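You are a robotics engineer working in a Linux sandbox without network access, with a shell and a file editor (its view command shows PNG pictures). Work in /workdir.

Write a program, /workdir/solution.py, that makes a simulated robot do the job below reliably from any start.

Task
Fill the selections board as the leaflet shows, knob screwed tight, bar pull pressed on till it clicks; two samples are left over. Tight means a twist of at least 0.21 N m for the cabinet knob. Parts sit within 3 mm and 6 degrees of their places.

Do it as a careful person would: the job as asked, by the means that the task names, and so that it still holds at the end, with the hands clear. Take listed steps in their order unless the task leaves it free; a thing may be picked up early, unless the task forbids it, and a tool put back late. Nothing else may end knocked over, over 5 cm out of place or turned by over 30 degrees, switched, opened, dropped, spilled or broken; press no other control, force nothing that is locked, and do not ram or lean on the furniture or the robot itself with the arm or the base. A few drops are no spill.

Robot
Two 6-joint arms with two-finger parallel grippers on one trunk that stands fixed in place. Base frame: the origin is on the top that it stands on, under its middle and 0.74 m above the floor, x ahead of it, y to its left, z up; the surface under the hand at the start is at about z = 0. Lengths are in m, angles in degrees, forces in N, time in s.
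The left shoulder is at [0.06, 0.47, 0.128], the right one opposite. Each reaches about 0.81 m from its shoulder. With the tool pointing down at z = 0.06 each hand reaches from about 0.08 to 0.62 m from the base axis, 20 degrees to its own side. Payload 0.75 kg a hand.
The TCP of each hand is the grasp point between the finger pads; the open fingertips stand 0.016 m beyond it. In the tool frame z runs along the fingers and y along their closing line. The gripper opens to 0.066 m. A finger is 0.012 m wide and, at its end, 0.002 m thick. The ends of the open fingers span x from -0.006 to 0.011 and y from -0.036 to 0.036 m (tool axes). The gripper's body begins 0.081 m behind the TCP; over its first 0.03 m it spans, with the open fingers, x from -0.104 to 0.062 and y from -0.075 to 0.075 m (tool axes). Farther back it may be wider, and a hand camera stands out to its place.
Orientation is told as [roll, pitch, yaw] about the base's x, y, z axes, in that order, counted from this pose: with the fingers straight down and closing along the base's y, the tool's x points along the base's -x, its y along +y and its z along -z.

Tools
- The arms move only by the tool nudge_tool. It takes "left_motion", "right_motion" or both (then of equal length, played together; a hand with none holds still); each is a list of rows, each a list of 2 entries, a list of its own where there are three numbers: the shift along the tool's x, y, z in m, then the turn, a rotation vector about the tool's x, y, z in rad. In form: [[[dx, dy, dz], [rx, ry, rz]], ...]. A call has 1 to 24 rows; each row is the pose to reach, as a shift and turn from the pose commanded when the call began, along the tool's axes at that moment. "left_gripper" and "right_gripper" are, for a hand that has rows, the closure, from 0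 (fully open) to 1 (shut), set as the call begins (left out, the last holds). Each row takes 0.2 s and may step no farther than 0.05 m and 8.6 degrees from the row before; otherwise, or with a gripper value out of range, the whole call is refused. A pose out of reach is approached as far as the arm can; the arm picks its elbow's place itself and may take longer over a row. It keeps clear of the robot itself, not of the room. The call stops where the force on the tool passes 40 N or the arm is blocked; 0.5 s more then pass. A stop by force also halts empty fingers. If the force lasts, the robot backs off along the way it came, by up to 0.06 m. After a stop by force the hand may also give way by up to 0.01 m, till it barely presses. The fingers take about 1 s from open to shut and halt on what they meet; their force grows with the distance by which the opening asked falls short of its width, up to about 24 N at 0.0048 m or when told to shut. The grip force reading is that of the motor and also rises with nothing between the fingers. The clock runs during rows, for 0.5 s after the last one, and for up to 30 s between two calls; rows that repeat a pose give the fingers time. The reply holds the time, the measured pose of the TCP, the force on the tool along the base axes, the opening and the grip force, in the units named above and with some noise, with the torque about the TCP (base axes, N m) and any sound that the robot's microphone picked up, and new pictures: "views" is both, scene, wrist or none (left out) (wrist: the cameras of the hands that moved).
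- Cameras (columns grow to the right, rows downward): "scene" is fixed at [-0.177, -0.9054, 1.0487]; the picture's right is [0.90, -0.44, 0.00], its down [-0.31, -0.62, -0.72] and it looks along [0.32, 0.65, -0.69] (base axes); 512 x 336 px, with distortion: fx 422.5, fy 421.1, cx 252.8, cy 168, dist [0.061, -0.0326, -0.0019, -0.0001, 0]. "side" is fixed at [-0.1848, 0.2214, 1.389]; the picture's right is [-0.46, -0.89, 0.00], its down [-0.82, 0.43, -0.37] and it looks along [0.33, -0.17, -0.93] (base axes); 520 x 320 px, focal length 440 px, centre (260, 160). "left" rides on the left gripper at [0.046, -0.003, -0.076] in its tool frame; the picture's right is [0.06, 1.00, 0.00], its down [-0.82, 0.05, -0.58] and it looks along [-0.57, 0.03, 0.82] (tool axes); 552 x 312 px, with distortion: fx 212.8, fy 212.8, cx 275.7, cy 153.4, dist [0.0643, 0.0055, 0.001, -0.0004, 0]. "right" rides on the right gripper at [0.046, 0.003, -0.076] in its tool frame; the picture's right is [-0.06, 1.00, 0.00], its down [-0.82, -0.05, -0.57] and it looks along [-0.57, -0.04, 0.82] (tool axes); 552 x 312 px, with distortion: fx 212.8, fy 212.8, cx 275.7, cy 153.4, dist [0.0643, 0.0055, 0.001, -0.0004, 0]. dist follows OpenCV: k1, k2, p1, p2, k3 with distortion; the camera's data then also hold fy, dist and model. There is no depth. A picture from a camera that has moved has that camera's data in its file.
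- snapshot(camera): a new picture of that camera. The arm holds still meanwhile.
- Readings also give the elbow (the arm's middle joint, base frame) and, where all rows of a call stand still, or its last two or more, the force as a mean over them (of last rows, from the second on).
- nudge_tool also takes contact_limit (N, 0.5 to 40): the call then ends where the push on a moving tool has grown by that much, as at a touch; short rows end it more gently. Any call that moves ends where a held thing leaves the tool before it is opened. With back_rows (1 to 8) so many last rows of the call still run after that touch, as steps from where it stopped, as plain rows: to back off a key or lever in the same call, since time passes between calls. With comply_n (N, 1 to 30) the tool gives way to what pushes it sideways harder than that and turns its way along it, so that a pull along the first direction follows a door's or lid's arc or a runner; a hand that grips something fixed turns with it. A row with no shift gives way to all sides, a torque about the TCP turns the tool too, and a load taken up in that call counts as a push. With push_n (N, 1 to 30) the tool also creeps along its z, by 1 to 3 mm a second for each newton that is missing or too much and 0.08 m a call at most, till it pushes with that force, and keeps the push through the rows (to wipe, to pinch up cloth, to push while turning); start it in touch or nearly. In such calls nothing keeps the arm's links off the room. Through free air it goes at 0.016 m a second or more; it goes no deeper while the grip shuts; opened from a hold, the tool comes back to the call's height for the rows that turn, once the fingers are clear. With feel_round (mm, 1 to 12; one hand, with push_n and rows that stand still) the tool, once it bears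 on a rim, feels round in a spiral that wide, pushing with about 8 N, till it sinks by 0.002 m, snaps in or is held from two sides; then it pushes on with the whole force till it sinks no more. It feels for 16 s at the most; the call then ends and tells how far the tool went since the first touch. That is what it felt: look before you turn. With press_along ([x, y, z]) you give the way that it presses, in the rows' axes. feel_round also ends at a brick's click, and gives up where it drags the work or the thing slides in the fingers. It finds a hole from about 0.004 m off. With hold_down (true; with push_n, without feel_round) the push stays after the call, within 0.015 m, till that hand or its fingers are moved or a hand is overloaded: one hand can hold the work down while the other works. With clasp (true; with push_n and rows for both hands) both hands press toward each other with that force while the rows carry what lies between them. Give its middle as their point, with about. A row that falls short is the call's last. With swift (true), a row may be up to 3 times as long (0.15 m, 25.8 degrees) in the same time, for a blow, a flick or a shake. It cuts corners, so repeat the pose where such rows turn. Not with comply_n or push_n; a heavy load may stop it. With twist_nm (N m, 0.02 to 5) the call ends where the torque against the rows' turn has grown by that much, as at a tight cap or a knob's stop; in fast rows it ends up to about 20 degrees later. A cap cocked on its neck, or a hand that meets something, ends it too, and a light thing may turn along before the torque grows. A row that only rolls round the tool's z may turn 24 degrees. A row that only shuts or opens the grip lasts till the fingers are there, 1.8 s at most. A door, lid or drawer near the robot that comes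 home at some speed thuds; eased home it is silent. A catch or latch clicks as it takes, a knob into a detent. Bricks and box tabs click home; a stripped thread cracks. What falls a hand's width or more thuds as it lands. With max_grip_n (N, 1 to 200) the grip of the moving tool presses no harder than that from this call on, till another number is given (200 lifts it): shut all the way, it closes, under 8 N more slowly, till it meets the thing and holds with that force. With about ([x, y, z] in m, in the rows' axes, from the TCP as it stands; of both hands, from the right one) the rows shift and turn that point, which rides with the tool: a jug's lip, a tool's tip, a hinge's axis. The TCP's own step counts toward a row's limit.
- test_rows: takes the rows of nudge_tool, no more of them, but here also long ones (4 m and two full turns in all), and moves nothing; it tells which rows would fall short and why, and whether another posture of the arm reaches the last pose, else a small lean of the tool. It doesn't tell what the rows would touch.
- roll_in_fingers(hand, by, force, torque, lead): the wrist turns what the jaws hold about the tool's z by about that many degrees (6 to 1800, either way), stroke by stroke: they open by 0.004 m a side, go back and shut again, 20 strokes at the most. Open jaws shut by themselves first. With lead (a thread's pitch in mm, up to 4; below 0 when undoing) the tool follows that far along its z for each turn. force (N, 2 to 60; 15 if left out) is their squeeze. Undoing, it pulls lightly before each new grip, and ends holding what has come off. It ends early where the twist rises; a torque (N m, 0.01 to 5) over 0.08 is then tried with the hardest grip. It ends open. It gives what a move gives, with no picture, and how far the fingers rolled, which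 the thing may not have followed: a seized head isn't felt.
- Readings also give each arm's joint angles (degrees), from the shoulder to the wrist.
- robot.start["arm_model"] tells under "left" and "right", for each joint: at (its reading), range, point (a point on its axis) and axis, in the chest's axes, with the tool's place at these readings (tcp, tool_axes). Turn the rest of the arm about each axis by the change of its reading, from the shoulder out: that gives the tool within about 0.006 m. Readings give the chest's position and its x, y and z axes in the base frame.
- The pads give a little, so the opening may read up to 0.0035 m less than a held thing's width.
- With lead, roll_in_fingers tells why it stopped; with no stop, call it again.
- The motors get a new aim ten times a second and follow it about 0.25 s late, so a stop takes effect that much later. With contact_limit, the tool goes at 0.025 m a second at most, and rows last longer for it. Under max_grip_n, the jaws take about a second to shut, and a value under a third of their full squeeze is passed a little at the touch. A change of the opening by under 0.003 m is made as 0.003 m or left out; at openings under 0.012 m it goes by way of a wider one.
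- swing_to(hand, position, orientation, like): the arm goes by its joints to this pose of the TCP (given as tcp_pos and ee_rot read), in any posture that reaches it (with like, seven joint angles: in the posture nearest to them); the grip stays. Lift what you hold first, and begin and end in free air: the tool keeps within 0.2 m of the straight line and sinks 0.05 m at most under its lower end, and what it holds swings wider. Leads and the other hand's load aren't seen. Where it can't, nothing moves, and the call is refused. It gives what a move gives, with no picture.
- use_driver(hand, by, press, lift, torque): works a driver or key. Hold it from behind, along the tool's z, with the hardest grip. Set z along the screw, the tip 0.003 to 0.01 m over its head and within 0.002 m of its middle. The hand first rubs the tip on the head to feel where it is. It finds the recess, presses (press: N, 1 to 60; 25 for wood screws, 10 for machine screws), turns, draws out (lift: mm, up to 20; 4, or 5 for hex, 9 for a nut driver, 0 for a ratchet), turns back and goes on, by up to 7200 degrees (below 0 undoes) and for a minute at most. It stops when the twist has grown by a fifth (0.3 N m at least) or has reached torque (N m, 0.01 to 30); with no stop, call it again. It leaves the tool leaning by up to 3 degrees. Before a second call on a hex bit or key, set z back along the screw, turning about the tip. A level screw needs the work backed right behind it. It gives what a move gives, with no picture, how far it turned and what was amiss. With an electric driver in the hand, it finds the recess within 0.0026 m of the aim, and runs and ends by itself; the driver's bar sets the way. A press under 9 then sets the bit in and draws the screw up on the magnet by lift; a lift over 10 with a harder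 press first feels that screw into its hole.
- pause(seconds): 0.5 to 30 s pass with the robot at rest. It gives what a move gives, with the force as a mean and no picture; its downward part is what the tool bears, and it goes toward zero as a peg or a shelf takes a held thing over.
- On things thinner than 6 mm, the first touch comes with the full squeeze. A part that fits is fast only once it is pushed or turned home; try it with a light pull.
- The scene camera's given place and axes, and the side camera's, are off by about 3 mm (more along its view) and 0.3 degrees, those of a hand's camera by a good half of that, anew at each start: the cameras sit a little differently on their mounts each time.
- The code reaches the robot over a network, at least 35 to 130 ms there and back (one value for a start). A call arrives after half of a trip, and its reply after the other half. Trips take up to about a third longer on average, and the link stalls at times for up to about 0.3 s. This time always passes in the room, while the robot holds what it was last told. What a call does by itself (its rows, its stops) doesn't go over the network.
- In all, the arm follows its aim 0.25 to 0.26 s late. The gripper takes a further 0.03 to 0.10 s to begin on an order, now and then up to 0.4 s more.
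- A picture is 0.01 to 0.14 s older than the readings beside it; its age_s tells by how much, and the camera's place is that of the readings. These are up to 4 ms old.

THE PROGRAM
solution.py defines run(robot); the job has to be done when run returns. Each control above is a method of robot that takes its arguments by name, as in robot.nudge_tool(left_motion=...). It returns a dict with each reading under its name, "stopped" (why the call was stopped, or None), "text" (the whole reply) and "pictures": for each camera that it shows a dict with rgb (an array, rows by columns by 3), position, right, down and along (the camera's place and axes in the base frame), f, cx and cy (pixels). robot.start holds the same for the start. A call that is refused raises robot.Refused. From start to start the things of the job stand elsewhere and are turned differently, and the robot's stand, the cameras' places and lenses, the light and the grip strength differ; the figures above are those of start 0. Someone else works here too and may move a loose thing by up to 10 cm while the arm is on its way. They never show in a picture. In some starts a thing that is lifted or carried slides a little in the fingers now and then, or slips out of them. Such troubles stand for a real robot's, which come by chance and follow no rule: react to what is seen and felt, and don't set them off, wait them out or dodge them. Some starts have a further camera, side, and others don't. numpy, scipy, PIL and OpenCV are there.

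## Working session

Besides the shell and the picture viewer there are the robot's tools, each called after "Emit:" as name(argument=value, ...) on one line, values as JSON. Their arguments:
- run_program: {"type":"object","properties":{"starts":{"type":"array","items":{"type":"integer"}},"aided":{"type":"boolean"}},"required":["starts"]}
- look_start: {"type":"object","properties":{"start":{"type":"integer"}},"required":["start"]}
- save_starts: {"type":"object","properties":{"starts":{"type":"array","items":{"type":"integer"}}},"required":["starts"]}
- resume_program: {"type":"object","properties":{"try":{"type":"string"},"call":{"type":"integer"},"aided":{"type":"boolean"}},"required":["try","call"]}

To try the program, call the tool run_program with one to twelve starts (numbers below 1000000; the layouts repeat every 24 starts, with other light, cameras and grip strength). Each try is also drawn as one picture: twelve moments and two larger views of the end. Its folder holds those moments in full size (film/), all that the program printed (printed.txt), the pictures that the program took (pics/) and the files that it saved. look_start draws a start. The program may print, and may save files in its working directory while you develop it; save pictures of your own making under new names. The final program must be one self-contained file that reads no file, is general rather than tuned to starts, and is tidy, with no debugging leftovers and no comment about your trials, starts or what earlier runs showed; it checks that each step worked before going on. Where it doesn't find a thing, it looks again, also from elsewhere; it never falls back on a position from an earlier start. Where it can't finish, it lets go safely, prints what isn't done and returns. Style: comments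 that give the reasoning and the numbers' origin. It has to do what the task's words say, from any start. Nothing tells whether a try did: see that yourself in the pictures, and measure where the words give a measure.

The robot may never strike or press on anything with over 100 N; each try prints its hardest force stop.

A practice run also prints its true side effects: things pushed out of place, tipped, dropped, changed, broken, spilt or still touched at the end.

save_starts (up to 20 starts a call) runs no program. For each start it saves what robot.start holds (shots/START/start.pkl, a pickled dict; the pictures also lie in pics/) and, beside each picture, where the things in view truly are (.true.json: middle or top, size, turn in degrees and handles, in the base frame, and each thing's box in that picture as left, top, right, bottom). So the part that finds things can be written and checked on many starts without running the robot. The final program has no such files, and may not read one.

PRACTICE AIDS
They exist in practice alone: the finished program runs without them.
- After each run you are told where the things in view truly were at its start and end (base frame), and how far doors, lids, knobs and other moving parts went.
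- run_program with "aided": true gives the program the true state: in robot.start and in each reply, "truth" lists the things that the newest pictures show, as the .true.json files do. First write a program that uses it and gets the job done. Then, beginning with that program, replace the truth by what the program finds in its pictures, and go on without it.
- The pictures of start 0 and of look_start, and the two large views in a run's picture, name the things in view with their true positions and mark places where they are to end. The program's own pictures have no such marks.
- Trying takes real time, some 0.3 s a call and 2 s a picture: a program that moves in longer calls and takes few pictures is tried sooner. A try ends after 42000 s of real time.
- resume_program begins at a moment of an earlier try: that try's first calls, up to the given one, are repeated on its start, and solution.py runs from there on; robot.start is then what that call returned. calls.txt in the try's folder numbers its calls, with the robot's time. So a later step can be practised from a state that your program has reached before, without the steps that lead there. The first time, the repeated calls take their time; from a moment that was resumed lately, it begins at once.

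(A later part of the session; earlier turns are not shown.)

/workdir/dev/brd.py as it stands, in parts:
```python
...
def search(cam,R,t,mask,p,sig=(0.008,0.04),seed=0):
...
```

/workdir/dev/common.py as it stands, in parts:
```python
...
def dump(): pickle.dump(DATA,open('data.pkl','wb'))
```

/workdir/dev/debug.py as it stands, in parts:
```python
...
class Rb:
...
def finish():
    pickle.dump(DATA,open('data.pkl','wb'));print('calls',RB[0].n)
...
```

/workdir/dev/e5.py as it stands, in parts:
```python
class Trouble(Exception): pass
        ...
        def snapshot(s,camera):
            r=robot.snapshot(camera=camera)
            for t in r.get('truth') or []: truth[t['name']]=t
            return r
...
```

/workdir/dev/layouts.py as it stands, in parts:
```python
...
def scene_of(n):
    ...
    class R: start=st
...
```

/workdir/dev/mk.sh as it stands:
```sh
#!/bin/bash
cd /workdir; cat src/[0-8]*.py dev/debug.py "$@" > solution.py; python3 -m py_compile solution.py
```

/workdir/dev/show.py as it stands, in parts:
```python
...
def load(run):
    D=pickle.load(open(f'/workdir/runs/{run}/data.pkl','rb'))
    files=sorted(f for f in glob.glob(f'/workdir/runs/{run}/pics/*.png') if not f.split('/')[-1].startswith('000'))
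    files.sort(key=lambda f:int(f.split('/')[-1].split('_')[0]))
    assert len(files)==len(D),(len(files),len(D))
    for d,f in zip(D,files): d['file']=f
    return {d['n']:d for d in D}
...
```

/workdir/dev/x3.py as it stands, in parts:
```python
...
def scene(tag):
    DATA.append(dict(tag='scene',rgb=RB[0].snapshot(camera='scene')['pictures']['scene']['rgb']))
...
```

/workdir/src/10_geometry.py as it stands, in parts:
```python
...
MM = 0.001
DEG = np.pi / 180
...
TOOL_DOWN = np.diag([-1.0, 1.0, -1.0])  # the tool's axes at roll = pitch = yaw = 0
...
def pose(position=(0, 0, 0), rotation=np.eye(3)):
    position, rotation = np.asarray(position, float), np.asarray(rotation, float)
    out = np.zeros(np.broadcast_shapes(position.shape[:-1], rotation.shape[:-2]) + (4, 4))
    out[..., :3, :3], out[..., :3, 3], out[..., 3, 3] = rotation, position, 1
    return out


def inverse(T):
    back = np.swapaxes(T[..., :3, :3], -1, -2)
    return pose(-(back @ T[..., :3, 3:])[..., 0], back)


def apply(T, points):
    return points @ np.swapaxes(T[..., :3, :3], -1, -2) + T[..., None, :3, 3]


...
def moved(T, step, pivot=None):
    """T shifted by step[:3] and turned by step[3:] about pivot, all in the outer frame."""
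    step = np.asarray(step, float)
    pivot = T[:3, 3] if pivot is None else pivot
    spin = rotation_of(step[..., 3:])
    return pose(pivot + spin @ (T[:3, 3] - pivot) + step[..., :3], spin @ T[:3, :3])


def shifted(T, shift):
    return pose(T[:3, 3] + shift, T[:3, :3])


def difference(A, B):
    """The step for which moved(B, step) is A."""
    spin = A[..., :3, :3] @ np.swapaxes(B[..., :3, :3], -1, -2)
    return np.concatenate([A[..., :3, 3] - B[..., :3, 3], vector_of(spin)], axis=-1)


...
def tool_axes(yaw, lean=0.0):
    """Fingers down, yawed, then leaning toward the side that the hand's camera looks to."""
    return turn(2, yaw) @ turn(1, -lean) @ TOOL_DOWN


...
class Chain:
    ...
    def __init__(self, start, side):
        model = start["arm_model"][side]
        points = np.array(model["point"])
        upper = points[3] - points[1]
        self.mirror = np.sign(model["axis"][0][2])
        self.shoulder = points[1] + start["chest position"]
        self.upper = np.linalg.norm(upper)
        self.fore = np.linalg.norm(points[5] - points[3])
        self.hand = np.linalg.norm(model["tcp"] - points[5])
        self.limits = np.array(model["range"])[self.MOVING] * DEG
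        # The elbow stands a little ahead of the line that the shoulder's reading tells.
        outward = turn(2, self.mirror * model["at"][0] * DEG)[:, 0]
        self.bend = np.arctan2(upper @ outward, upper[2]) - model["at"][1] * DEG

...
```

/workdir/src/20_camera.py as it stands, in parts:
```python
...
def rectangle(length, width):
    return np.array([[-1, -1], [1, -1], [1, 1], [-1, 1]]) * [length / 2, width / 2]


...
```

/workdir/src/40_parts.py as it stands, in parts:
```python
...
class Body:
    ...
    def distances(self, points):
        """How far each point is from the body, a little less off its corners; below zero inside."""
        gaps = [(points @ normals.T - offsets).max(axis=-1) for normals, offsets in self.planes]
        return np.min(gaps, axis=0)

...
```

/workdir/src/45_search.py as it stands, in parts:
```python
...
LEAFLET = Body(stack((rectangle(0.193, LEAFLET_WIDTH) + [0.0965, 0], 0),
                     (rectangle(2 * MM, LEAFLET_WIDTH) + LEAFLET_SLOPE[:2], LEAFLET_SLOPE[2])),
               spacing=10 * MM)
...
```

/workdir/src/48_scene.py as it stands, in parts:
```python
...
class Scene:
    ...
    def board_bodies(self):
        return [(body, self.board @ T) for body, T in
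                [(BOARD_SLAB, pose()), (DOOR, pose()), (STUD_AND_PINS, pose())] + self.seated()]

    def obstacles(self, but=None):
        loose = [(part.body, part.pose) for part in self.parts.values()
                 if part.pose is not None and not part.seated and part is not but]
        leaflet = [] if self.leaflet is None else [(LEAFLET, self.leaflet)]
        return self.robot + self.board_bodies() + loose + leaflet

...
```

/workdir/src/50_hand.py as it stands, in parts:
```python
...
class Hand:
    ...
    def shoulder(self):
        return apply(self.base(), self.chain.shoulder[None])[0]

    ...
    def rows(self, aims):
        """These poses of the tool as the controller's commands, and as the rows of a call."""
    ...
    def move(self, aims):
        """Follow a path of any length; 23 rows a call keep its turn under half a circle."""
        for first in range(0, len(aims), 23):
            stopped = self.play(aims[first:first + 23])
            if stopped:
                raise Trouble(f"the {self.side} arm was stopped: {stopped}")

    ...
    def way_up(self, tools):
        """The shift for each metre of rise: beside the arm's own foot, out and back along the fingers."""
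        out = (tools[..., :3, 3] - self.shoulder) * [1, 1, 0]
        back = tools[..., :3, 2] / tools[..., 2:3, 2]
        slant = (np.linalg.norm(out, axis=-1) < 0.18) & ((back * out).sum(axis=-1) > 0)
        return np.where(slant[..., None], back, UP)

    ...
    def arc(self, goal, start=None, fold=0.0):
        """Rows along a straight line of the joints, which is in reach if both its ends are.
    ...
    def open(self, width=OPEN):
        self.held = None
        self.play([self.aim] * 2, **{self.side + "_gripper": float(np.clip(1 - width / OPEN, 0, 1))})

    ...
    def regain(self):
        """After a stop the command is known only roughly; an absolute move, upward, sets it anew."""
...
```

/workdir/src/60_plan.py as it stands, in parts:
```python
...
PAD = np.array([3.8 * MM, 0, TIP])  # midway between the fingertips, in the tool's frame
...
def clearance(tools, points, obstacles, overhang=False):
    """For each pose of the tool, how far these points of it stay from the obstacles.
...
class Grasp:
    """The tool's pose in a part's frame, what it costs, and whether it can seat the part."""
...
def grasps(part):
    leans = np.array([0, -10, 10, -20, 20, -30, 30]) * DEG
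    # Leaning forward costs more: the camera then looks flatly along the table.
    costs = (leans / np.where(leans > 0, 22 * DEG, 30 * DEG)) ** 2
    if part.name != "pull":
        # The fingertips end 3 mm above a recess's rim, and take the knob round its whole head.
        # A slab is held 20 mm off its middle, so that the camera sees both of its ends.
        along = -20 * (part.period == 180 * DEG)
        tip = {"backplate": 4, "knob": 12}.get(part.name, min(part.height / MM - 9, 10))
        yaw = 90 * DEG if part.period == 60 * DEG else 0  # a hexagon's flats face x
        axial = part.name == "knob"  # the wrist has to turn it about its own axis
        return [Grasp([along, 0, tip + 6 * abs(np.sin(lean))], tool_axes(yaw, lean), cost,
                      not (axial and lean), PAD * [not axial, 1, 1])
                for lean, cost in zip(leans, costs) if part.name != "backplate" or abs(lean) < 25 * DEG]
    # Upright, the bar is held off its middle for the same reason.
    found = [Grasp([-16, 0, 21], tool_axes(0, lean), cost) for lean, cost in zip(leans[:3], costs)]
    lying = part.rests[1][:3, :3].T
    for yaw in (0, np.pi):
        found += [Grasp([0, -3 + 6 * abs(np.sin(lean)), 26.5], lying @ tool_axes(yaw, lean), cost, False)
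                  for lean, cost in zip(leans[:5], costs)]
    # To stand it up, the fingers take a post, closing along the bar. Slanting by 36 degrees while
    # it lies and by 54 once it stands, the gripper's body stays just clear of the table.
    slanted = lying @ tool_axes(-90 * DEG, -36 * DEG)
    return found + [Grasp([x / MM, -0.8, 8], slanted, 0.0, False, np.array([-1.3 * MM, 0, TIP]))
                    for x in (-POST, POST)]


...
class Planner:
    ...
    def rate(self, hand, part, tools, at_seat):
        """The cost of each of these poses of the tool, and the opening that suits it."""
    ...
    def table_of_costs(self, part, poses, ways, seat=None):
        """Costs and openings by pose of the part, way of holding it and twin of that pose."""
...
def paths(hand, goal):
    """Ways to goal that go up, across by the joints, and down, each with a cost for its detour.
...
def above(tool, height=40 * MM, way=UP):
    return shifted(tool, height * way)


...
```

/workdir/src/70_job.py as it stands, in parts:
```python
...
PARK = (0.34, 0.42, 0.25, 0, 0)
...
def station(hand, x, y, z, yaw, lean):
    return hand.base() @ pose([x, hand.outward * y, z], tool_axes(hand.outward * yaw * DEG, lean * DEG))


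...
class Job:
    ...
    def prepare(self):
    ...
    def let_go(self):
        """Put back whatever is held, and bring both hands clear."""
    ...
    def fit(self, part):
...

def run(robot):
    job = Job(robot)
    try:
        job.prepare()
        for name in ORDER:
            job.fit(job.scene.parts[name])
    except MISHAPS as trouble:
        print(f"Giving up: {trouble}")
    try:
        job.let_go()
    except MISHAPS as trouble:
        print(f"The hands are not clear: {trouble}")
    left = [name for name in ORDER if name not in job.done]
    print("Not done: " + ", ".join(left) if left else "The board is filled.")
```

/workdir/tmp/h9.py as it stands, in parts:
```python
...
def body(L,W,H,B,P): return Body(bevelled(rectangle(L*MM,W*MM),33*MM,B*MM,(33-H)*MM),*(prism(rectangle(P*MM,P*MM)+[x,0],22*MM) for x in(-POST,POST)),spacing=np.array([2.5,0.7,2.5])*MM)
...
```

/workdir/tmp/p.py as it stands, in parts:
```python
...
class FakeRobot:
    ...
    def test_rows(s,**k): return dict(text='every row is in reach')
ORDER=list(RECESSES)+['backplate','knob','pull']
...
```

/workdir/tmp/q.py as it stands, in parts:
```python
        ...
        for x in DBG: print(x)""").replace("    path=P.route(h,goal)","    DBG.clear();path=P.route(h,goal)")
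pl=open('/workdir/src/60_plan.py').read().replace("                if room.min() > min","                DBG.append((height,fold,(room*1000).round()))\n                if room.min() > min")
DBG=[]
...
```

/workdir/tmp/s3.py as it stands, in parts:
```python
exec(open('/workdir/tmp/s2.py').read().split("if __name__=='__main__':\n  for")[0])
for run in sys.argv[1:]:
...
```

Emit:
run_program(starts=[200,201,202,203,204,205,206,207])

```text
start 200: the program ran to its end; ended at 1481 s after 828 calls; force stops 0; side effects: none; picture: runs/037_start200/film.png
truly, at the start (base frame, m): oak flooring sample middle [0.439, 0.436, 0.01], turned -96.0 degrees; walnut flooring sample middle [0.424, 0.224, 0.01], turned -103.0 degrees; marble counter sample middle [0.241, 0.307, 0.01], turned 53.0 degrees; granite counter sample middle [0.131, 0.101, 0.01], turned -141.0 degrees; teal hexagon tile middle [0.425, -0.262, 0.009], turned 95.0 degrees; orange hexagon tile middle [0.262, -0.244, 0.009], turned 12.0 degrees; green paint puck middle [0.113, -0.053, 0.009], turned 146.0 degrees; blue paint puck middle [0.394, -0.372, 0.009], turned -33.0 degrees; yellow paint puck middle [0.463, -0.332, 0.009], turned -91.0 degrees; knob backplate middle [0.166, -0.355, 0.005], turned 12.0 degrees; cabinet knob middle [0.134, -0.255, 0.015], turned 91.0 degrees; bar pull middle [0.322, -0.468, 0.007], turned 52.0 degrees; ash flooring sample middle [0.36, 0.3, 0.01], turned -90.0 degrees; selections board middle [0.305, -0.01, 0.023], turned -90.0 degrees; selections leaflet middle [0.586, -0.068, 0.133], turned -85.0 degrees; pink paint puck middle [0.222, -0.31, 0.009], turned -90.0 degrees
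truly, at the end (base frame, m): oak flooring sample middle [0.345, 0.125, 0.022], turned -90.0 degrees; walnut flooring sample middle [0.345, 0.058, 0.022], turned -90.0 degrees; marble counter sample middle [0.377, -0.01, 0.022], turned -180.0 degrees; granite counter sample middle [0.313, -0.01, 0.022], turned 0.0 degrees; teal hexagon tile middle [0.237, 0.126, 0.021], turned 30.0 degrees; orange hexagon tile middle [0.237, 0.059, 0.021], turned -90.0 degrees; green paint puck middle [0.237, -0.022, 0.021], turned 161.0 degrees; blue paint puck middle [0.237, -0.082, 0.021], turned 86.0 degrees; yellow paint puck middle [0.237, -0.141, 0.021], turned 102.0 degrees; knob backplate middle [0.345, -0.105, 0.03], turned 57.0 degrees; cabinet knob middle [0.345, -0.105, 0.05], turned 157.0 degrees; bar pull middle [0.345, -0.156, 0.047], turned -90.0 degrees; ash flooring sample middle [0.36, 0.3, 0.01], turned -90.0 degrees; pink paint puck middle [0.222, -0.31, 0.009], turned -90.0 degrees; porch column middle [0.428, 0.795, 0.024], turned -90.0 degrees
granite: the granite is not where it was
The board is filled.

start 201: the program ran to its end; ended at 1602 s after 912 calls; force stops 0; side effects: none; picture: runs/037_start201/film.png
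truly, at the start (base frame, m): oak flooring sample middle [0.369, 0.455, 0.01], turned 129.0 degrees; walnut flooring sample middle [0.333, 0.211, 0.01], turned -92.0 degrees; marble counter sample middle [0.061, 0.151, 0.01], turned -129.0 degrees; granite counter sample middle [0.195, 0.261, 0.01], turned -113.0 degrees; teal hexagon tile middle [0.397, -0.425, 0.009], turned -139.0 degrees; orange hexagon tile middle [0.196, -0.238, 0.009], turned -1.0 degrees; green paint puck middle [0.32, -0.371, 0.009], turned 51.0 degrees; blue paint puck middle [0.062, -0.338, 0.009], turned 66.0 degrees; yellow paint puck middle [0.407, 0.049, 0.009], turned -93.0 degrees; knob backplate middle [0.419, -0.309, 0.005], turned -159.0 degrees; cabinet knob middle [0.232, -0.46, 0.015], turned -30.0 degrees; bar pull middle [0.024, -0.219, 0.007], turned -142.0 degrees; selections board middle [0.255, -0.01, 0.023], turned -90.0 degrees; ash flooring sample middle [0.31, 0.3, 0.01], turned -90.0 degrees; pink paint puck middle [0.172, -0.31, 0.009], turned -90.0 degrees; selections leaflet middle [0.565, 0.032, 0.133], turned -93.0 degrees
truly, at the end (base frame, m): oak flooring sample middle [0.295, 0.125, 0.022], turned 90.0 degrees; walnut flooring sample middle [0.294, 0.058, 0.022], turned -90.0 degrees; marble counter sample middle [0.326, -0.01, 0.022], turned 180.0 degrees; granite counter sample middle [0.263, -0.01, 0.022], turned -90.0 degrees; teal hexagon tile middle [0.187, 0.126, 0.021], turned 30.0 degrees; orange hexagon tile middle [0.187, 0.059, 0.021], turned -30.0 degrees; green paint puck middle [0.187, -0.022, 0.021], turned 21.0 degrees; blue paint puck middle [0.187, -0.082, 0.021], turned 12.0 degrees; yellow paint puck middle [0.187, -0.141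, 0.021], turned -78.0 degrees; knob backplate middle [0.294, -0.104, 0.03], turned -76.0 degrees; cabinet knob middle [0.295, -0.105, 0.049], turned 93.0 degrees; bar pull middle [0.295, -0.156, 0.047], turned -90.0 degrees; ash flooring sample middle [0.31, 0.3, 0.01], turned -90.0 degrees
pull: the pull is not where it was
The board is filled.

start 202: the program ran to its end; ended at 1559 s after 856 calls; force stops 0; side effects: none; picture: runs/037_start202/film.png
truly, at the start (base frame, m): oak flooring sample middle [0.504, 0.311, 0.01], turned -104.0 degrees; walnut flooring sample middle [0.381, 0.221, 0.01], turned -108.0 degrees; marble counter sample middle [0.206, 0.385, 0.01], turned 80.0 degrees; granite counter sample middle [0.25, 0.241, 0.01], turned 87.0 degrees; teal hexagon tile middle [0.249, -0.515, 0.009], turned -114.0 degrees; orange hexagon tile middle [0.526, -0.409, 0.009], turned 95.0 degrees; green paint puck middle [0.179, -0.369, 0.009], turned 167.0 degrees; blue paint puck middle [0.335, -0.238, 0.009], turned 12.0 degrees; yellow paint puck middle [0.37, -0.481, 0.009], turned 62.0 degrees; knob backplate middle [0.541, -0.288, 0.005], turned 141.0 degrees; cabinet knob middle [0.213, -0.244, 0.015], turned 126.0 degrees; bar pull middle [0.398, -0.332, 0.007], turned -178.0 degrees; selections board middle [0.305, -0.01, 0.023], turned -90.0 degrees; ash flooring sample middle [0.36, 0.3, 0.01], turned -90.0 degrees; pink paint puck middle [0.222, -0.31, 0.009], turned -90.0 degrees; selections leaflet middle [0.604, 0.018, 0.133], turned -93.0 degrees
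truly, at the end (base frame, m): oak flooring sample middle [0.345, 0.125, 0.022], turned -90.0 degrees; walnut flooring sample middle [0.345, 0.057, 0.022], turned -90.0 degrees; marble counter sample middle [0.377, -0.011, 0.022], turned 180.0 degrees; granite counter sample middle [0.313, -0.01, 0.022], turned -180.0 degrees; teal hexagon tile middle [0.237, 0.125, 0.021], turned 90.0 degrees; orange hexagon tile middle [0.237, 0.058, 0.021], turned 90.0 degrees; green paint puck middle [0.237, -0.021, 0.021], turned 122.0 degrees; blue paint puck middle [0.237, -0.081, 0.021], turned 11.0 degrees; yellow paint puck middle [0.237, -0.142, 0.021], turned -164.0 degrees; knob backplate middle [0.344, -0.106, 0.03], turned -41.0 degrees; cabinet knob middle [0.345, -0.105, 0.05], turned -167.0 degrees; bar pull middle [0.345, -0.156, 0.047], turned 90.0 degrees; ash flooring sample middle [0.36, 0.3, 0.01], turned -90.0 degrees; pink paint puck middle [0.222, -0.31, 0.009], turned -90.0 degrees
oak: the oak is not where it was
The board is filled.

start 203: the program ran to its end; ended at 1544 s after 856 calls; force stops 0; side effects: none; picture: runs/037_start203/film.png
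truly, at the start (base frame, m): oak flooring sample middle [0.224, 0.413, 0.01], turned 164.0 degrees; walnut flooring sample middle [0.4, 0.228, 0.01], turned 95.0 degrees; marble counter sample middle [0.071, 0.3, 0.01], turned -123.0 degrees; granite counter sample middle [0.187, 0.229, 0.01], turned 112.0 degrees; teal hexagon tile middle [0.455, -0.399, 0.009], turned 169.0 degrees; orange hexagon tile middle [0.279, -0.239, 0.009], turned -64.0 degrees; green paint puck middle [0.355, -0.45, 0.009], turned -30.0 degrees; blue paint puck middle [0.101, -0.23, 0.009], turned 13.0 degrees; yellow paint puck middle [0.498, -0.221, 0.009], turned 150.0 degrees; knob backplate middle [0.354, -0.337, 0.005], turned 11.0 degrees; cabinet knob middle [0.428, -0.482, 0.015], turned -7.0 degrees; bar pull middle [0.214, -0.412, 0.007], turned -5.0 degrees; selections board middle [0.305, -0.01, 0.023], turned -90.0 degrees; ash flooring sample middle [0.36, 0.3, 0.01], turned -90.0 degrees; pink paint puck middle [0.222, -0.31, 0.009], turned -90.0 degrees; selections leaflet middle [0.6, 0.079, 0.133], turned -84.0 degrees
truly, at the end (base frame, m): oak flooring sample middle [0.345, 0.125, 0.022], turned 90.0 degrees; walnut flooring sample middle [0.345, 0.058, 0.022], turned 90.0 degrees; marble counter sample middle [0.377, -0.011, 0.022], turned 90.0 degrees; granite counter sample middle [0.313, -0.01, 0.022], turned 180.0 degrees; teal hexagon tile middle [0.237, 0.125, 0.021], turned 91.0 degrees; orange hexagon tile middle [0.237, 0.059, 0.021], turned -150.0 degrees; green paint puck middle [0.237, -0.021, 0.021], turned -31.0 degrees; blue paint puck middle [0.237, -0.081, 0.021], turned 16.0 degrees; yellow paint puck middle [0.236, -0.141, 0.021], turned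 -31.0 degrees; knob backplate middle [0.345, -0.105, 0.03], turned 72.0 degrees; cabinet knob middle [0.345, -0.105, 0.05], turned 132.0 degrees; bar pull middle [0.345, -0.156, 0.047], turned -90.0 degrees; ash flooring sample middle [0.36, 0.3, 0.01], turned -90.0 degrees; pink paint puck middle [0.222, -0.31, 0.009], turned -90.0 degrees
blue: the blue has slipped out of the fingers
The board is filled.

start 204: the program ran to its end; ended at 1686 s after 948 calls; force stops 0; side effects: none; picture: runs/037_start204/film.png
truly, at the start (base frame, m): oak flooring sample middle [0.494, 0.442, 0.01], turned -112.0 degrees; walnut flooring sample middle [0.432, 0.224, 0.01], turned 88.0 degrees; marble counter sample middle [0.289, 0.373, 0.01], turned 12.0 degrees; granite counter sample middle [0.1, 0.118, 0.01], turned -157.0 degrees; teal hexagon tile middle [0.369, -0.453, 0.009], turned -1.0 degrees; orange hexagon tile middle [0.102, -0.093, 0.009], turned -31.0 degrees; green paint puck middle [0.101, -0.208, 0.009], turned -146.0 degrees; blue paint puck middle [0.468, -0.106, 0.009], turned 151.0 degrees; yellow paint puck middle [0.411, -0.388, 0.009], turned -166.0 degrees; knob backplate middle [0.252, -0.424, 0.005], turned -18.0 degrees; cabinet knob middle [0.379, -0.324, 0.015], turned -18.0 degrees; bar pull middle [0.419, -0.249, 0.007], turned 75.0 degrees; selections board middle [0.305, -0.01, 0.023], turned -90.0 degrees; ash flooring sample middle [0.36, 0.3, 0.01], turned -90.0 degrees; pink paint puck middle [0.222, -0.31, 0.009], turned -90.0 degrees; selections leaflet middle [0.614, 0.007, 0.133], turned -92.0 degrees
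truly, at the end (base frame, m): oak flooring sample middle [0.345, 0.125, 0.022], turned -90.0 degrees; walnut flooring sample middle [0.345, 0.058, 0.022], turned 90.0 degrees; marble counter sample middle [0.377, -0.01, 0.022], turned -180.0 degrees; granite counter sample middle [0.313, -0.01, 0.022], turned 180.0 degrees; teal hexagon tile middle [0.237, 0.125, 0.021], turned -90.0 degrees; orange hexagon tile middle [0.237, 0.059, 0.021], turned 30.0 degrees; green paint puck middle [0.238, -0.022, 0.021], turned -102.0 degrees; blue paint puck middle [0.237, -0.081, 0.021], turned 15.0 degrees; yellow paint puck middle [0.237, -0.142, 0.021], turned -106.0 degrees; knob backplate middle [0.346, -0.105, 0.03], turned 73.0 degrees; cabinet knob middle [0.345, -0.105, 0.05], turned 92.0 degrees; bar pull middle [0.345, -0.156, 0.047], turned -90.0 degrees; ash flooring sample middle [0.36, 0.3, 0.01], turned -90.0 degrees; pink paint puck middle [0.222, -0.31, 0.009], turned -90.0 degrees; selections board middle [0.305, -0.01, 0.023], turned -90.0 degrees
pull: the pull is not where it was
The board is filled.

start 205: the program ran to its end; ended at 1347 s after 736 calls; force stops 0; side effects: none; picture: runs/037_start205/film.png
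truly, at the start (base frame, m): oak flooring sample middle [0.423, 0.49, 0.01], turned 124.0 degrees; walnut flooring sample middle [0.407, 0.225, 0.01], turned -94.0 degrees; marble counter sample middle [0.161, 0.316, 0.01], turned 99.0 degrees; granite counter sample middle [0.138, 0.236, 0.01], turned -172.0 degrees; teal hexagon tile middle [0.421, -0.389, 0.009], turned 28.0 degrees; orange hexagon tile middle [0.32, -0.353, 0.009], turned 106.0 degrees; green paint puck middle [0.192, -0.5, 0.009], turned 27.0 degrees; blue paint puck middle [0.422, -0.285, 0.009], turned -21.0 degrees; yellow paint puck middle [0.461, -0.066, 0.009], turned 46.0 degrees; knob backplate middle [0.115, -0.336, 0.005], turned 50.0 degrees; cabinet knob middle [0.255, -0.412, 0.015], turned -44.0 degrees; bar pull middle [0.461, -0.479, 0.007], turned 61.0 degrees; selections board middle [0.305, -0.01, 0.023], turned -90.0 degrees; pink paint puck middle [0.222, -0.31, 0.009], turned -90.0 degrees; selections leaflet middle [0.604, -0.004, 0.133], turned -91.0 degrees; ash flooring sample middle [0.36, 0.3, 0.01], turned -90.0 degrees
truly, at the end (base frame, m): oak flooring sample middle [0.345, 0.125, 0.022], turned 90.0 degrees; walnut flooring sample middle [0.345, 0.058, 0.022], turned -90.0 degrees; marble counter sample middle [0.377, -0.01, 0.022], turned -90.0 degrees; granite counter sample middle [0.313, -0.01, 0.022], turned -90.0 degrees; teal hexagon tile middle [0.237, 0.125, 0.021], turned -149.0 degrees; orange hexagon tile middle [0.237, 0.058, 0.021], turned 30.0 degrees; green paint puck middle [0.237, -0.022, 0.021], turned 28.0 degrees; blue paint puck middle [0.237, -0.082, 0.021], turned 70.0 degrees; yellow paint puck middle [0.237, -0.142, 0.021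], turned 1.0 degrees; knob backplate middle [0.345, -0.106, 0.03], turned 65.0 degrees; cabinet knob middle [0.345, -0.105, 0.05], turned 95.0 degrees; bar pull middle [0.345, -0.156, 0.047], turned 90.0 degrees; ash flooring sample middle [0.36, 0.3, 0.01], turned -90.0 degrees; pink paint puck middle [0.222, -0.31, 0.009], turned -90.0 degrees; porch column middle [0.428, 0.795, 0.024], turned -90.0 degrees
The board is filled.

start 206: the program ran to its end; ended at 603 s after 465 calls; force stops 0; side effects: none; picture: runs/037_start206/film.png
truly, at the start (base frame, m): oak flooring sample middle [0.279, 0.446, 0.01], turned -7.0 degrees; walnut flooring sample middle [0.355, 0.224, 0.01], turned -84.0 degrees; marble counter sample middle [0.067, 0.21, 0.01], turned 160.0 degrees; granite counter sample middle [0.208, 0.226, 0.01], turned 122.0 degrees; teal hexagon tile middle [0.111, -0.154, 0.009], turned -149.0 degrees; orange hexagon tile middle [0.297, -0.253, 0.009], turned 108.0 degrees; green paint puck middle [0.334, -0.319, 0.009], turned -1.0 degrees; blue paint puck middle [0.219, -0.243, 0.009], turned -145.0 degrees; yellow paint puck middle [0.112, -0.335, 0.009], turned 95.0 degrees; knob backplate middle [0.024, -0.092, 0.005], turned 145.0 degrees; cabinet knob middle [0.25, -0.495, 0.015], turned 157.0 degrees; bar pull middle [0.438, -0.265, 0.007], turned -39.0 degrees; selections board middle [0.305, -0.01, 0.023], turned -90.0 degrees; ash flooring sample middle [0.36, 0.3, 0.01], turned -90.0 degrees; pink paint puck middle [0.222, -0.31, 0.009], turned -90.0 degrees; selections leaflet middle [0.608, -0.019, 0.133], turned -91.0 degrees
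truly, at the end (base frame, m): oak flooring sample middle [0.206, 0.515, 0.01], turned -7.0 degrees; walnut flooring sample middle [0.355, 0.224, 0.01], turned -84.0 degrees; marble counter sample middle [0.067, 0.21, 0.01], turned 160.0 degrees; granite counter sample middle [0.208, 0.226, 0.01], turned 122.0 degrees; teal hexagon tile middle [0.111, -0.154, 0.009], turned -149.0 degrees; orange hexagon tile middle [0.297, -0.253, 0.009], turned 108.0 degrees; green paint puck middle [0.334, -0.319, 0.009], turned -1.0 degrees; blue paint puck middle [0.219, -0.243, 0.009], turned -145.0 degrees; yellow paint puck middle [0.112, -0.335, 0.009], turned 95.0 degrees; knob backplate middle [0.024, -0.092, 0.005], turned 145.0 degrees; cabinet knob middle [0.25, -0.495, 0.015], turned 157.0 degrees; bar pull middle [0.438, -0.265, 0.007], turned -39.0 degrees; ash flooring sample middle [0.36, 0.3, 0.01], turned -90.0 degrees
oak: the oak is not where it was
oak: no hand can take the oak from where it is to its place
oak: no hand can take the oak from where it is to its place
oak: no hand can take the oak from where it is to its place
oak: no hand can take the oak from where it is to its place
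oak: no hand can take the oak from where it is to its place
Giving up: the oak could not be fitted, and the later steps have to wait for it
Not done: oak, walnut, marble, granite, teal, orange, green, blue, yellow, backplate, knob, pull

start 207: the program ran to its end; ended at 1540 s after 832 calls; force stops 0; side effects: none; picture: runs/037_start207/film.png
truly, at the start (base frame, m): oak flooring sample middle [0.263, 0.475, 0.01], turned 63.0 degrees; walnut flooring sample middle [0.313, 0.284, 0.01], turned -89.0 degrees; marble counter sample middle [0.068, 0.239, 0.01], turned 19.0 degrees; granite counter sample middle [0.182, 0.307, 0.01], turned -65.0 degrees; teal hexagon tile middle [0.012, -0.155, 0.009], turned -51.0 degrees; orange hexagon tile middle [0.324, -0.187, 0.009], turned 100.0 degrees; green paint puck middle [0.418, -0.383, 0.009], turned -27.0 degrees; blue paint puck middle [0.074, -0.077, 0.009], turned 100.0 degrees; yellow paint puck middle [0.296, -0.258, 0.009], turned 62.0 degrees; knob backplate middle [0.264, -0.368, 0.005], turned -151.0 degrees; cabinet knob middle [0.477, -0.229, 0.015], turned -109.0 degrees; bar pull middle [0.19, -0.394, 0.007], turned -22.0 degrees; selections board middle [0.255, 0.04, 0.023], turned -90.0 degrees; selections leaflet middle [0.554, 0.039, 0.133], turned -90.0 degrees; ash flooring sample middle [0.31, 0.35, 0.01], turned -90.0 degrees
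truly, at the end (base frame, m): oak flooring sample middle [0.295, 0.175, 0.022], turned 90.0 degrees; walnut flooring sample middle [0.295, 0.108, 0.022], turned -90.0 degrees; marble counter sample middle [0.327, 0.04, 0.022], turned 0.0 degrees; granite counter sample middle [0.263, 0.04, 0.022], turned 0.0 degrees; teal hexagon tile middle [0.187, 0.175, 0.021], turned 150.0 degrees; orange hexagon tile middle [0.187, 0.109, 0.021], turned -150.0 degrees; green paint puck middle [0.187, 0.029, 0.021], turned 93.0 degrees; blue paint puck middle [0.187, -0.033, 0.021], turned 174.0 degrees; yellow paint puck middle [0.187, -0.092, 0.021], turned 134.0 degrees; knob backplate middle [0.295, -0.056, 0.03], turned -91.0 degrees; cabinet knob middle [0.295, -0.055, 0.05], turned 151.0 degrees; bar pull middle [0.295, -0.106, 0.047], turned -90.0 degrees; ash flooring sample middle [0.31, 0.35, 0.01], turned -90.0 degrees; pink paint puck middle [0.172, -0.26, 0.009], turned -90.0 degrees
The board is filled.
```

```bash
cd /workdir; ls runs/037_start206/film | tail -3; ls runs/037_start206/pics | grep png | tail -22 | tr '\n' ' '; python3 - <<'E'
import glob,json,numpy as np
from PIL import Image
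fs=sorted(glob.glob('/workdir/runs/037_start206/pics/*left.png'))[-9:]
W=Image.new('RGB',(552*2,312))
W.paste(Image.open(fs[0]),(0,0));W.paste(Image.open(fs[4]),(552,0));W.save('/workdir/tmp/a.png')
E
```

```text
09_389s.png
10_490s.png
11_603s.png
418_right.png 422_right.png 425_right.png 438_left.png 442_left.png 445_left.png 448_left.png 451_left.png 454_left.png 457_left.png 460_left.png 463_left.png 467_left.png 474_right.png 477_right.png 480_right.png 483_right.png 486_right.png 489_right.png 492_right.png 496_right.png 499_right.png 
```

View /workdir/tmp/a.png

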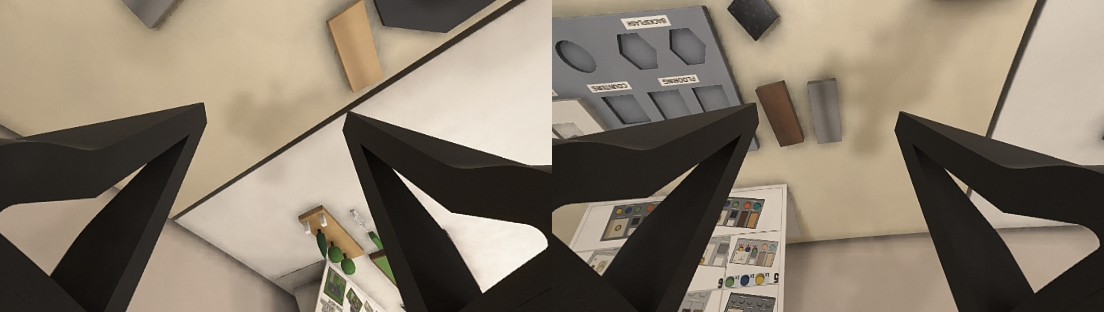

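```bash
cd /workdir && cat > tmp/mv.py <<'E'
exec(open('/workdir/dev/layouts.py').read().split("if __name__")[0])
import re
for f in sorted(glob.glob('/workdir/runs/03[356]_*/log.txt')+glob.glob('/workdir/runs/02[789]_*/log.txt')):
    n=int(f.split('start')[1].split('/')[0])%24;last=None;want=None
    for l in open(f):
        w=l.split()
        if len(w)>2 and w[1]=='survey' and w[2]!='skips':
            now={k:np.array(v.split(),float) for k,v in re.findall(r'(\w+):\[(.*?)\]',l)}
            if want and want in now and want in last and np.linalg.norm(now[want]-last[want])>8:
                S,B,st,T=scene_of(n);p=S.parts[want];d=(now[want]-last[want])*[1,1,0]*MM;P=shifted(p.pose,d)
                for k in S.parts:
                    if k not in now: S.parts[k].pose=None
                pts=apply(P,p.body.points);g=lambda obs:min(b.distances(apply(inverse(T),pts)).min() for b,T in obs)*1000
                others=[(q.body,q.pose) for q in S.parts.values() if q is not p and q.pose is not None]
                print(f.split('/')[3],want,'by',round(np.linalg.norm(d)*1000),'to',(P[:2,3]*1000).round(),'gaps robot %.0f board %.0f parts %.0f leaflet %.0f'%(g(S.robot),g(S.board_bodies()[:1]),g(others),g([(LEAFLET,S.leaflet)])))
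            last=now;want=None
        m=re.search(r'TROUBLE the (\w+) is not where',l)
        if m: want=m.group(1)
E
python3 tmp/mv.py
```

```text
028_start41 oak by 67 to [225. 344.] gaps robot 259 board 141 parts 56 leaflet 42
028_start50 orange by 89 to [ -24. -333.] gaps robot 155 board 135 parts 11 leaflet 183
029_start47 teal by 80 to [ 304. -320.] gaps robot 423 board 171 parts 138 leaflet 84
029_start66 oak by 69 to [172. 380.] gaps robot 229 board 147 parts 26 leaflet 66
033_start99 teal by 98 to [ 128. -223.] gaps robot 306 board 24 parts 12 leaflet 70
035_start127 granite by 72 to [-145.  294.] gaps robot 69 board 92 parts 117 leaflet 297
035_start132 marble by 89 to [ 73. 381.] gaps robot 189 board 180 parts 21 leaflet 126
035_start138 yellow by 66 to [  57. -382.] gaps robot 147 board 189 parts 46 leaflet 206
036_start146 pull by 88 to [ 113. -194.] gaps robot 315 board 27 parts 150 leaflet 16
036_start147 granite by 87 to [-306.  278.] gaps robot 73 board 168 parts 278 leaflet 437
036_start152 blue by 100 to [  33. -279.] gaps robot 204 board 86 parts 80 leaflet 136
036_start155 granite by 94 to [-100.  331.] gaps robot 76 board 127 parts 71 leaflet 219
```

```bash
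cd /workdir && cat > tmp/mc.py <<'E'
exec(open('/workdir/tmp/p.py').read().split("import os;")[0])
import collections
N=int(sys.argv[1]);out=[]
for n in [int(a) for a in sys.argv[2:]] or range(24):
    rng=np.random.default_rng(n)
    S,B,st,T=scene_of(n);rb=FakeRobot(st);H=[Hand(rb,s) for s in('left','right')]
    for h in H: h.base_guess=pose(-B);h.command=pose([0.34,np.sign(h.chain.shoulder[1])*0.42,0.25],TOOL_DOWN)
    P=Planner(S,H)
    for name in ORDER:
        p=S.parts[name];P0=p.pose;ways=[(h,g) for h in H for g in grasps(p)];obs=S.obstacles(p);k=0
        for _ in range(10*N):
            a=rng.uniform(0,6.283);X=shifted(P0,rng.uniform(.06,.1)*np.array([np.cos(a),np.sin(a),0]));pts=apply(X,p.body.points[::3])
            if abs(pts[:,1]).max()>0.585 or pts[:,0].max()>0.40: continue
            gaps=[b.distances(apply(inverse(Tt),pts)).min() for b,Tt in obs]
            if min(gaps)<0.010: continue
            c=P.table_of_costs(p,[X],ways)[1].min()
            j=int(np.argmin(gaps));who='mast' if j==0 else 'foot' if j<3 else 'board' if j<6 else 'leaflet' if j==len(obs)-1 else 'part'
            out.append((n,name,X,c,who,min(gaps),gaps[-1],min(np.linalg.norm(X[:2,3]-h.shoulder[:2]) for h in H)));k+=1
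            if k==N: break
        p.seated=True
pickle.dump(out,open(f'/workdir/tmp/mc{sys.argv[2]}.pkl','wb'))
E
cat > tmp/mcs.py <<'E'
import pickle,collections,numpy as np
O=pickle.load(open('/workdir/tmp/mc0.pkl','rb'))+pickle.load(open('/workdir/tmp/mc12.pkl','rb'))
def why(o): return 'far' if o[7]>0.56 else 'leaflet' if o[6]<0.07 else o[4]
bad=[o for o in O if not np.isfinite(o[3])];print(len(O),'inf',len(bad),'cost>15',sum(15<o[3]<np.inf for o in O))
print(collections.Counter((why(o),o[1]) for o in bad).most_common())
print(collections.Counter(why(o) for o in bad))
E
(python3 tmp/mc.py 15 0 1 2 3 4 5 6 7 8 9 10 11 &  python3 tmp/mc.py 15 12 13 14 15 16 17 18 19 20 21 22 23; wait); python3 tmp/mcs.py
```

```text
4255 inf 11 cost>15 0
[(('far', 'oak'), 4), (('foot', 'pull'), 4), (('far', 'teal'), 2), (('leaflet', 'oak'), 1)]
Counter({'far': 6, 'foot': 4, 'leaflet': 1})
```

```bash
cd /workdir && sed -n '148,185p' runs/037_start206/calls.txt | awk '{printf "%s:%s ",$1,substr($4,1,4)}'; echo; tail -32 runs/037_start206/calls.txt | awk '{printf "%s:%s ",$1,substr($4,1,4)}'; echo; cat > tmp/q1.py <<'E'
exec(open('/workdir/tmp/p.py').read().split("import os;")[0])
S,B,st,T=scene_of(14);rb=FakeRobot(st);H=[Hand(rb,s) for s in('left','right')]
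for h in H: h.base_guess=pose(-B);h.command=pose([0.34,np.sign(h.chain.shoulder[1])*0.42,0.25],TOOL_DOWN)
P=Planner(S,H);p=S.parts['oak'];h=H[0];print(h.chain.shoulder)
for dx in(0,-0.003,-0.006):
  X=p.pose.copy();X[:2,3]=np.array([0.206+dx,0.515])-B[:2]
  print('gap',clearance(X[None],p.body.points,S.robot)*1000)
  ways=[(h,g) for g in grasps(p)];tw,c,o=P.table_of_costs(p,[X],ways);print(c[0].T.round(1))
E
python3 tmp/q1.py
```

```text
148:snap 149:test 150:nudg 151:snap 152:test 153:nudg 154:snap 155:test 156:nudg 157:snap 158:test 159:nudg 160:snap 161:test 162:nudg 163:snap 164:test 165:nudg 166:snap 167:test 168:nudg 169:snap 170:test 171:nudg 172:snap 173:test 174:nudg 175:nudg 176:test 177:test 178:test 179:test 180:test 181:test 182:test 183:nudg 184:snap 185:nudg 
434:nudg 435:snap 436:test 437:nudg 438:snap 439:test 440:nudg 441:snap 442:test 443:nudg 444:snap 445:test 446:nudg 447:snap 448:test 449:nudg 450:snap 451:test 452:nudg 453:snap 454:test 455:nudg 456:snap 457:test 458:nudg 459:nudg 460:test 461:test 462:test 463:test 464:test 465:test 
[0.06 0.47 0.13]
gap [10.]
[[inf inf inf inf inf inf inf]
 [inf inf inf inf 3.2 inf 2.9]]
gap [10.]
[[inf inf inf inf inf inf inf]
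 [inf inf inf inf  4. inf  3.]]
gap [8.47]
[[inf inf inf inf inf inf inf]
 [inf inf inf inf 5.7 inf 3.2]]
```

```bash
cd /workdir && python3 - <<'E'
def sub(p,*pairs):
    s=open(p).read()
    for a,b in pairs:
        assert s.count(a)==1,(p,a)
        s=s.replace(a,b)
    open(p,'w').write(s)
sub('src/60_plan.py',('''    leans = np.array([0, -10, 10, -20, 20, -30, 30]) * DEG
''','''    leans = np.array([0, -10, 10, -20, 20, -30, 30, -40, 40]) * DEG
'''),('''        # A slab is held 20 mm off its middle, so that the camera sees both of its ends.
        along = -20 * (part.period == 180 * DEG)
''','''        # A slab is held 20 mm off its middle, so that the camera sees both of its ends. Where
        # there is no room for that, it is taken by either end and brought to a better place.
        places = [(-20, 0), (-42, 3), (42, 3)] if part.period == 180 * DEG else [(0, 0)]
'''),('''        return [Grasp([along, 0, tip + 6 * abs(np.sin(lean))], tool_axes(yaw, lean), cost,
                      not (axial and lean), PAD * [not axial, 1, 1])
                for lean, cost in zip(leans, costs) if part.name != "backplate" or abs(lean) < 25 * DEG]
''','''        return [Grasp([along, 0, tip + 6 * abs(np.sin(lean))], tool_axes(yaw, lean), cost + extra,
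                      not extra and abs(lean) < (5 if axial else 35) * DEG, PAD * [not axial, 1, 1])
                for along, extra in places for lean, cost in zip(leans, costs)
                if part.name != "backplate" or abs(lean) < 25 * DEG]
'''),('''        found += [Grasp([0, -3 + 6 * abs(np.sin(lean)), 26.5], lying @ tool_axes(yaw, lean), cost, False)
                  for lean, cost in zip(leans[:5], costs)]
''','''        found += [Grasp([along, -3 + 6 * abs(np.sin(lean)), 26.5], lying @ tool_axes(yaw, lean),
                        cost + 2 * bool(along), False)
                  for along in (0, -14, 14) for lean, cost in zip(leans[:7], costs)]
'''))
E
(python3 tmp/mc.py 15 0 1 2 3 4 5 6 7 8 9 10 11 &  python3 tmp/mc.py 15 12 13 14 15 16 17 18 19 20 21 22 23; wait); python3 tmp/mcs.py; python3 tmp/q1.py | head -5
cat > tmp/q2.py <<'E'
# builds the controller experiment: all finite-cost holds for MC samples near a foot
exec(open('/workdir/tmp/p.py').read().split("import os;")[0])
O=pickle.load(open('/workdir/tmp/mc0.pkl','rb'))+pickle.load(open('/workdir/tmp/mc12.pkl','rb'))
X=scene_of(14);T=X[0].parts['oak'].pose.copy();T[:2,3]=np.array([0.206,0.515])-X[1][:2]
O=[(14,'oak',T,0,'',0,0,0.15)]+[o for o in O if o[7]<(0.215 if o[1] in('oak','walnut','pull') else 0.17)];print(len(O))
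cache={};Q=[]
for o in O:
    n,name,X=o[:3]
    if n not in cache:
        S,B,st,T=scene_of(n);H=[Hand(FakeRobot(st),s) for s in('left','right')]
        for h in H: h.base_guess=pose(-B)
        cache[n]=S,B,H
    S,B,H=cache[n];P=Planner(S,H);p=S.parts[name]
    for k in ORDER: S.parts[k].seated=ORDER.index(k)<ORDER.index(name)
    ways=[(h,g) for h in H for g in grasps(p)];tw,c,op=P.table_of_costs(p,[X],ways);c=c[0];L=[]
    for i in np.argsort(c.ravel())[:14]:
        w,t=np.unravel_index(i,c.shape)
        if np.isfinite(c[w,t]): L.append((ways[w][0].side,int(w%(len(ways)//2)),round(float(c[w,t]),1),round(float(op[0,w,t]),4),difference(pose(B)@tw[0,t]@ways[w][1].tool,pose()).round(4).tolist()))
    Q.append((n,name,round(float(o[7]),3),L))
open('/workdir/tmp/q3.py','w').write('Q='+repr(Q)+'''
def run(robot):
    RB[0]=Rb(robot);H={s:Hand(robot,s) for s in('left','right')};R=[]
    for h in H.values(): h.move(h.arc(station(h,*PARK)))
    for n,name,r,L in Q:
        res=[]
        for side,g,c,op,v in L:
            h=H[side]
            if abs(h.width-op)>0.002: h.open(op)
            T=moved(pose(),v);way=h.way_up(T);top=above(T,way=way)
            path=next(paths(h,top))[0];then=[shifted(T,[x,y,-3*MM]) for x,y in rectangle(7*MM,7*MM)]
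            some=np.unique(np.linspace(0,len(path)-1,20).round().astype(int))
            try: t=robot.test_rows(**h.rows([*np.array(path)[some],*then])[1])['text']
            except Exception as e: t='short '+str(e)
            res.append((g,c,'short' not in t,t[:400],len(some)))
            if res[-1][2]: break
        R.append((n,name,r,res))
    pickle.dump(R,open('R.pkl','wb'))
''')
E
python3 tmp/q2.py; dev/mk.sh tmp/q3.py
```

```text
4255 inf 6 cost>15 0
[(('foot', 'pull'), 3), (('far', 'oak'), 2), (('far', 'teal'), 1)]
Counter({'far': 3, 'foot': 3})
[0.06 0.47 0.13]
gap [10.]
[[ inf  inf  inf  inf  inf  inf  inf  inf  inf  inf  inf  inf  inf  inf  inf  inf  inf  inf  5.5  3.9  inf  3.9  inf  4.4  inf  5.2  inf]
 [ inf  inf  inf  inf  3.2  inf  2.9  inf  4.3 12.7  inf  4.7  inf  4.7  inf  5.7  inf  7.3  inf  inf  inf  inf  inf  inf  inf  inf  inf]]
gap [10.]
346
```

Emit:
run_program(starts=[206], aided=true)

```text
start 206: the program ran to its end; ended at 97 s after 409 calls; force stops 0; side effects: none; picture: runs/038_start206/film.png
truly, at the start (base frame, m): oak flooring sample middle [0.279, 0.446, 0.01], turned -7.0 degrees; walnut flooring sample middle [0.355, 0.224, 0.01], turned -84.0 degrees; marble counter sample middle [0.067, 0.21, 0.01], turned 160.0 degrees; granite counter sample middle [0.208, 0.226, 0.01], turned 122.0 degrees; teal hexagon tile middle [0.111, -0.154, 0.009], turned -149.0 degrees; orange hexagon tile middle [0.297, -0.253, 0.009], turned 108.0 degrees; green paint puck middle [0.334, -0.319, 0.009], turned -1.0 degrees; blue paint puck middle [0.219, -0.243, 0.009], turned -145.0 degrees; yellow paint puck middle [0.112, -0.335, 0.009], turned 95.0 degrees; knob backplate middle [0.024, -0.092,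 0.005], turned 145.0 degrees; cabinet knob middle [0.25, -0.495, 0.015], turned 157.0 degrees; bar pull middle [0.438, -0.265, 0.007], turned -39.0 degrees; selections board middle [0.305, -0.01, 0.023], turned -90.0 degrees; ash flooring sample middle [0.36, 0.3, 0.01], turned -90.0 degrees; pink paint puck middle [0.222, -0.31, 0.009], turned -90.0 degrees; selections leaflet middle [0.608, -0.019, 0.133], turned -91.0 degrees
truly, at the end (base frame, m): oak flooring sample middle [0.279, 0.446, 0.01], turned -7.0 degrees; walnut flooring sample middle [0.355, 0.224, 0.01], turned -84.0 degrees; marble counter sample middle [0.067, 0.21, 0.01], turned 160.0 degrees; granite counter sample middle [0.208, 0.226, 0.01], turned 122.0 degrees; teal hexagon tile middle [0.111, -0.154, 0.009], turned -149.0 degrees; orange hexagon tile middle [0.297, -0.253, 0.009], turned 108.0 degrees; green paint puck middle [0.334, -0.319, 0.009], turned -1.0 degrees; blue paint puck middle [0.219, -0.243, 0.009], turned -145.0 degrees; yellow paint puck middle [0.112, -0.335, 0.009], turned 95.0 degrees; knob backplate middle [0.024, -0.092, 0.005], turned 145.0 degrees; cabinet knob middle [0.25, -0.495, 0.015], turned 157.0 degrees; bar pull middle [0.438, -0.265, 0.007], turned -39.0 degrees; ash flooring sample middle [0.36, 0.3, 0.01], turned -90.0 degrees
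```

```bash
cd /workdir; python3 - <<'E'
import pickle,collections
R=pickle.load(open('runs/038_start206/R.pkl','rb'))
print([(a[:3]) for a in R[0][3]]);print(R[0][3][0][3][:330])
print(len(R),'first ok',sum(bool(r[3]) and r[3][0][2] for r in R),'some ok',sum(bool(r[3]) and r[3][-1][2] for r in R))
for r in R:
    if not r[3] or not r[3][0][2]: print(r[0],r[1],r[2],[(a[0],a[1],int(a[2])) for a in r[3]])
E
```

```text
[(6, 2.9, False), (4, 3.2, False), (21, 3.9, True)]
left hand would fall short: row 20 (row 20: the arm would meet the robot's body; short by 0.004 m and 0.0 degrees; another posture of the arm reaches the last pose)
346 first ok 338 some ok 343
14 oak 0.15 [(6, 2.9, 0), (4, 3.2, 0), (21, 3.9, 1)]
5 pull 0.162 []
5 pull 0.17 []
5 pull 0.166 []
14 oak 0.156 [(6, 3.7, 0), (21, 4.1, 1)]
18 marble 0.145 [(3, 1.2, 0), (5, 1.5, 0), (7, 2.2, 0), (7, 3.4, 1)]
21 marble 0.165 [(1, 0.7, 0), (3, 0.8, 1)]
22 green 0.137 [(3, 1.0, 0), (3, 1.1, 1)]
```

```bash
cd /workdir && python3 - <<'E'
import pickle
st=pickle.load(open('shots/14/start.pkl','rb'))
open('tmp/s2.py','w').write('AM='+repr(st['arm_model'])+'''
def run(robot):
    st=dict(robot.pause(seconds=0.5));st['arm_model']=AM;st['pictures']={s:robot.snapshot(camera=s)['pictures'][s] for s in('left','right')}
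    RB[0]=Rb(robot);RB[0].start=st;job=Job(RB[0])
    try:
        for h in job.hands: h.regain()
        job.prepare();job.fit(job.scene.parts['oak'])
        # force the new grasps on the first leg of other parts
        g0=grasps
        def forced(name,keep):
            p=job.scene.parts[name];first=[True];rate=Planner.table_of_costs
            def t(self,part,poses,ways,seat=None):
                tw,c,o=rate(self,part,poses,ways,seat)
                if len(poses)==1 and not seat and np.linalg.norm(poses[0][:2,3]-P0[:2,3])<0.01:
                    n=len(ways)//2
                    for k in range(len(ways)):
                        if k%n not in keep: c[:,k]+=30
                return tw,c,o
            P0=p.pose;Planner.table_of_costs=t
            try: job.fit(p)
            finally: Planner.table_of_costs=rate
        forced('walnut',[9,10,11]);forced('marble',[8]);forced('granite',[7]);forced('teal',[8]);forced('green',[7]);forced('pull',range(10,24))
        job.let_go()
    finally: finish()
''')
E
dev/mk.sh tmp/s2.py
```

```text
(no output)
```

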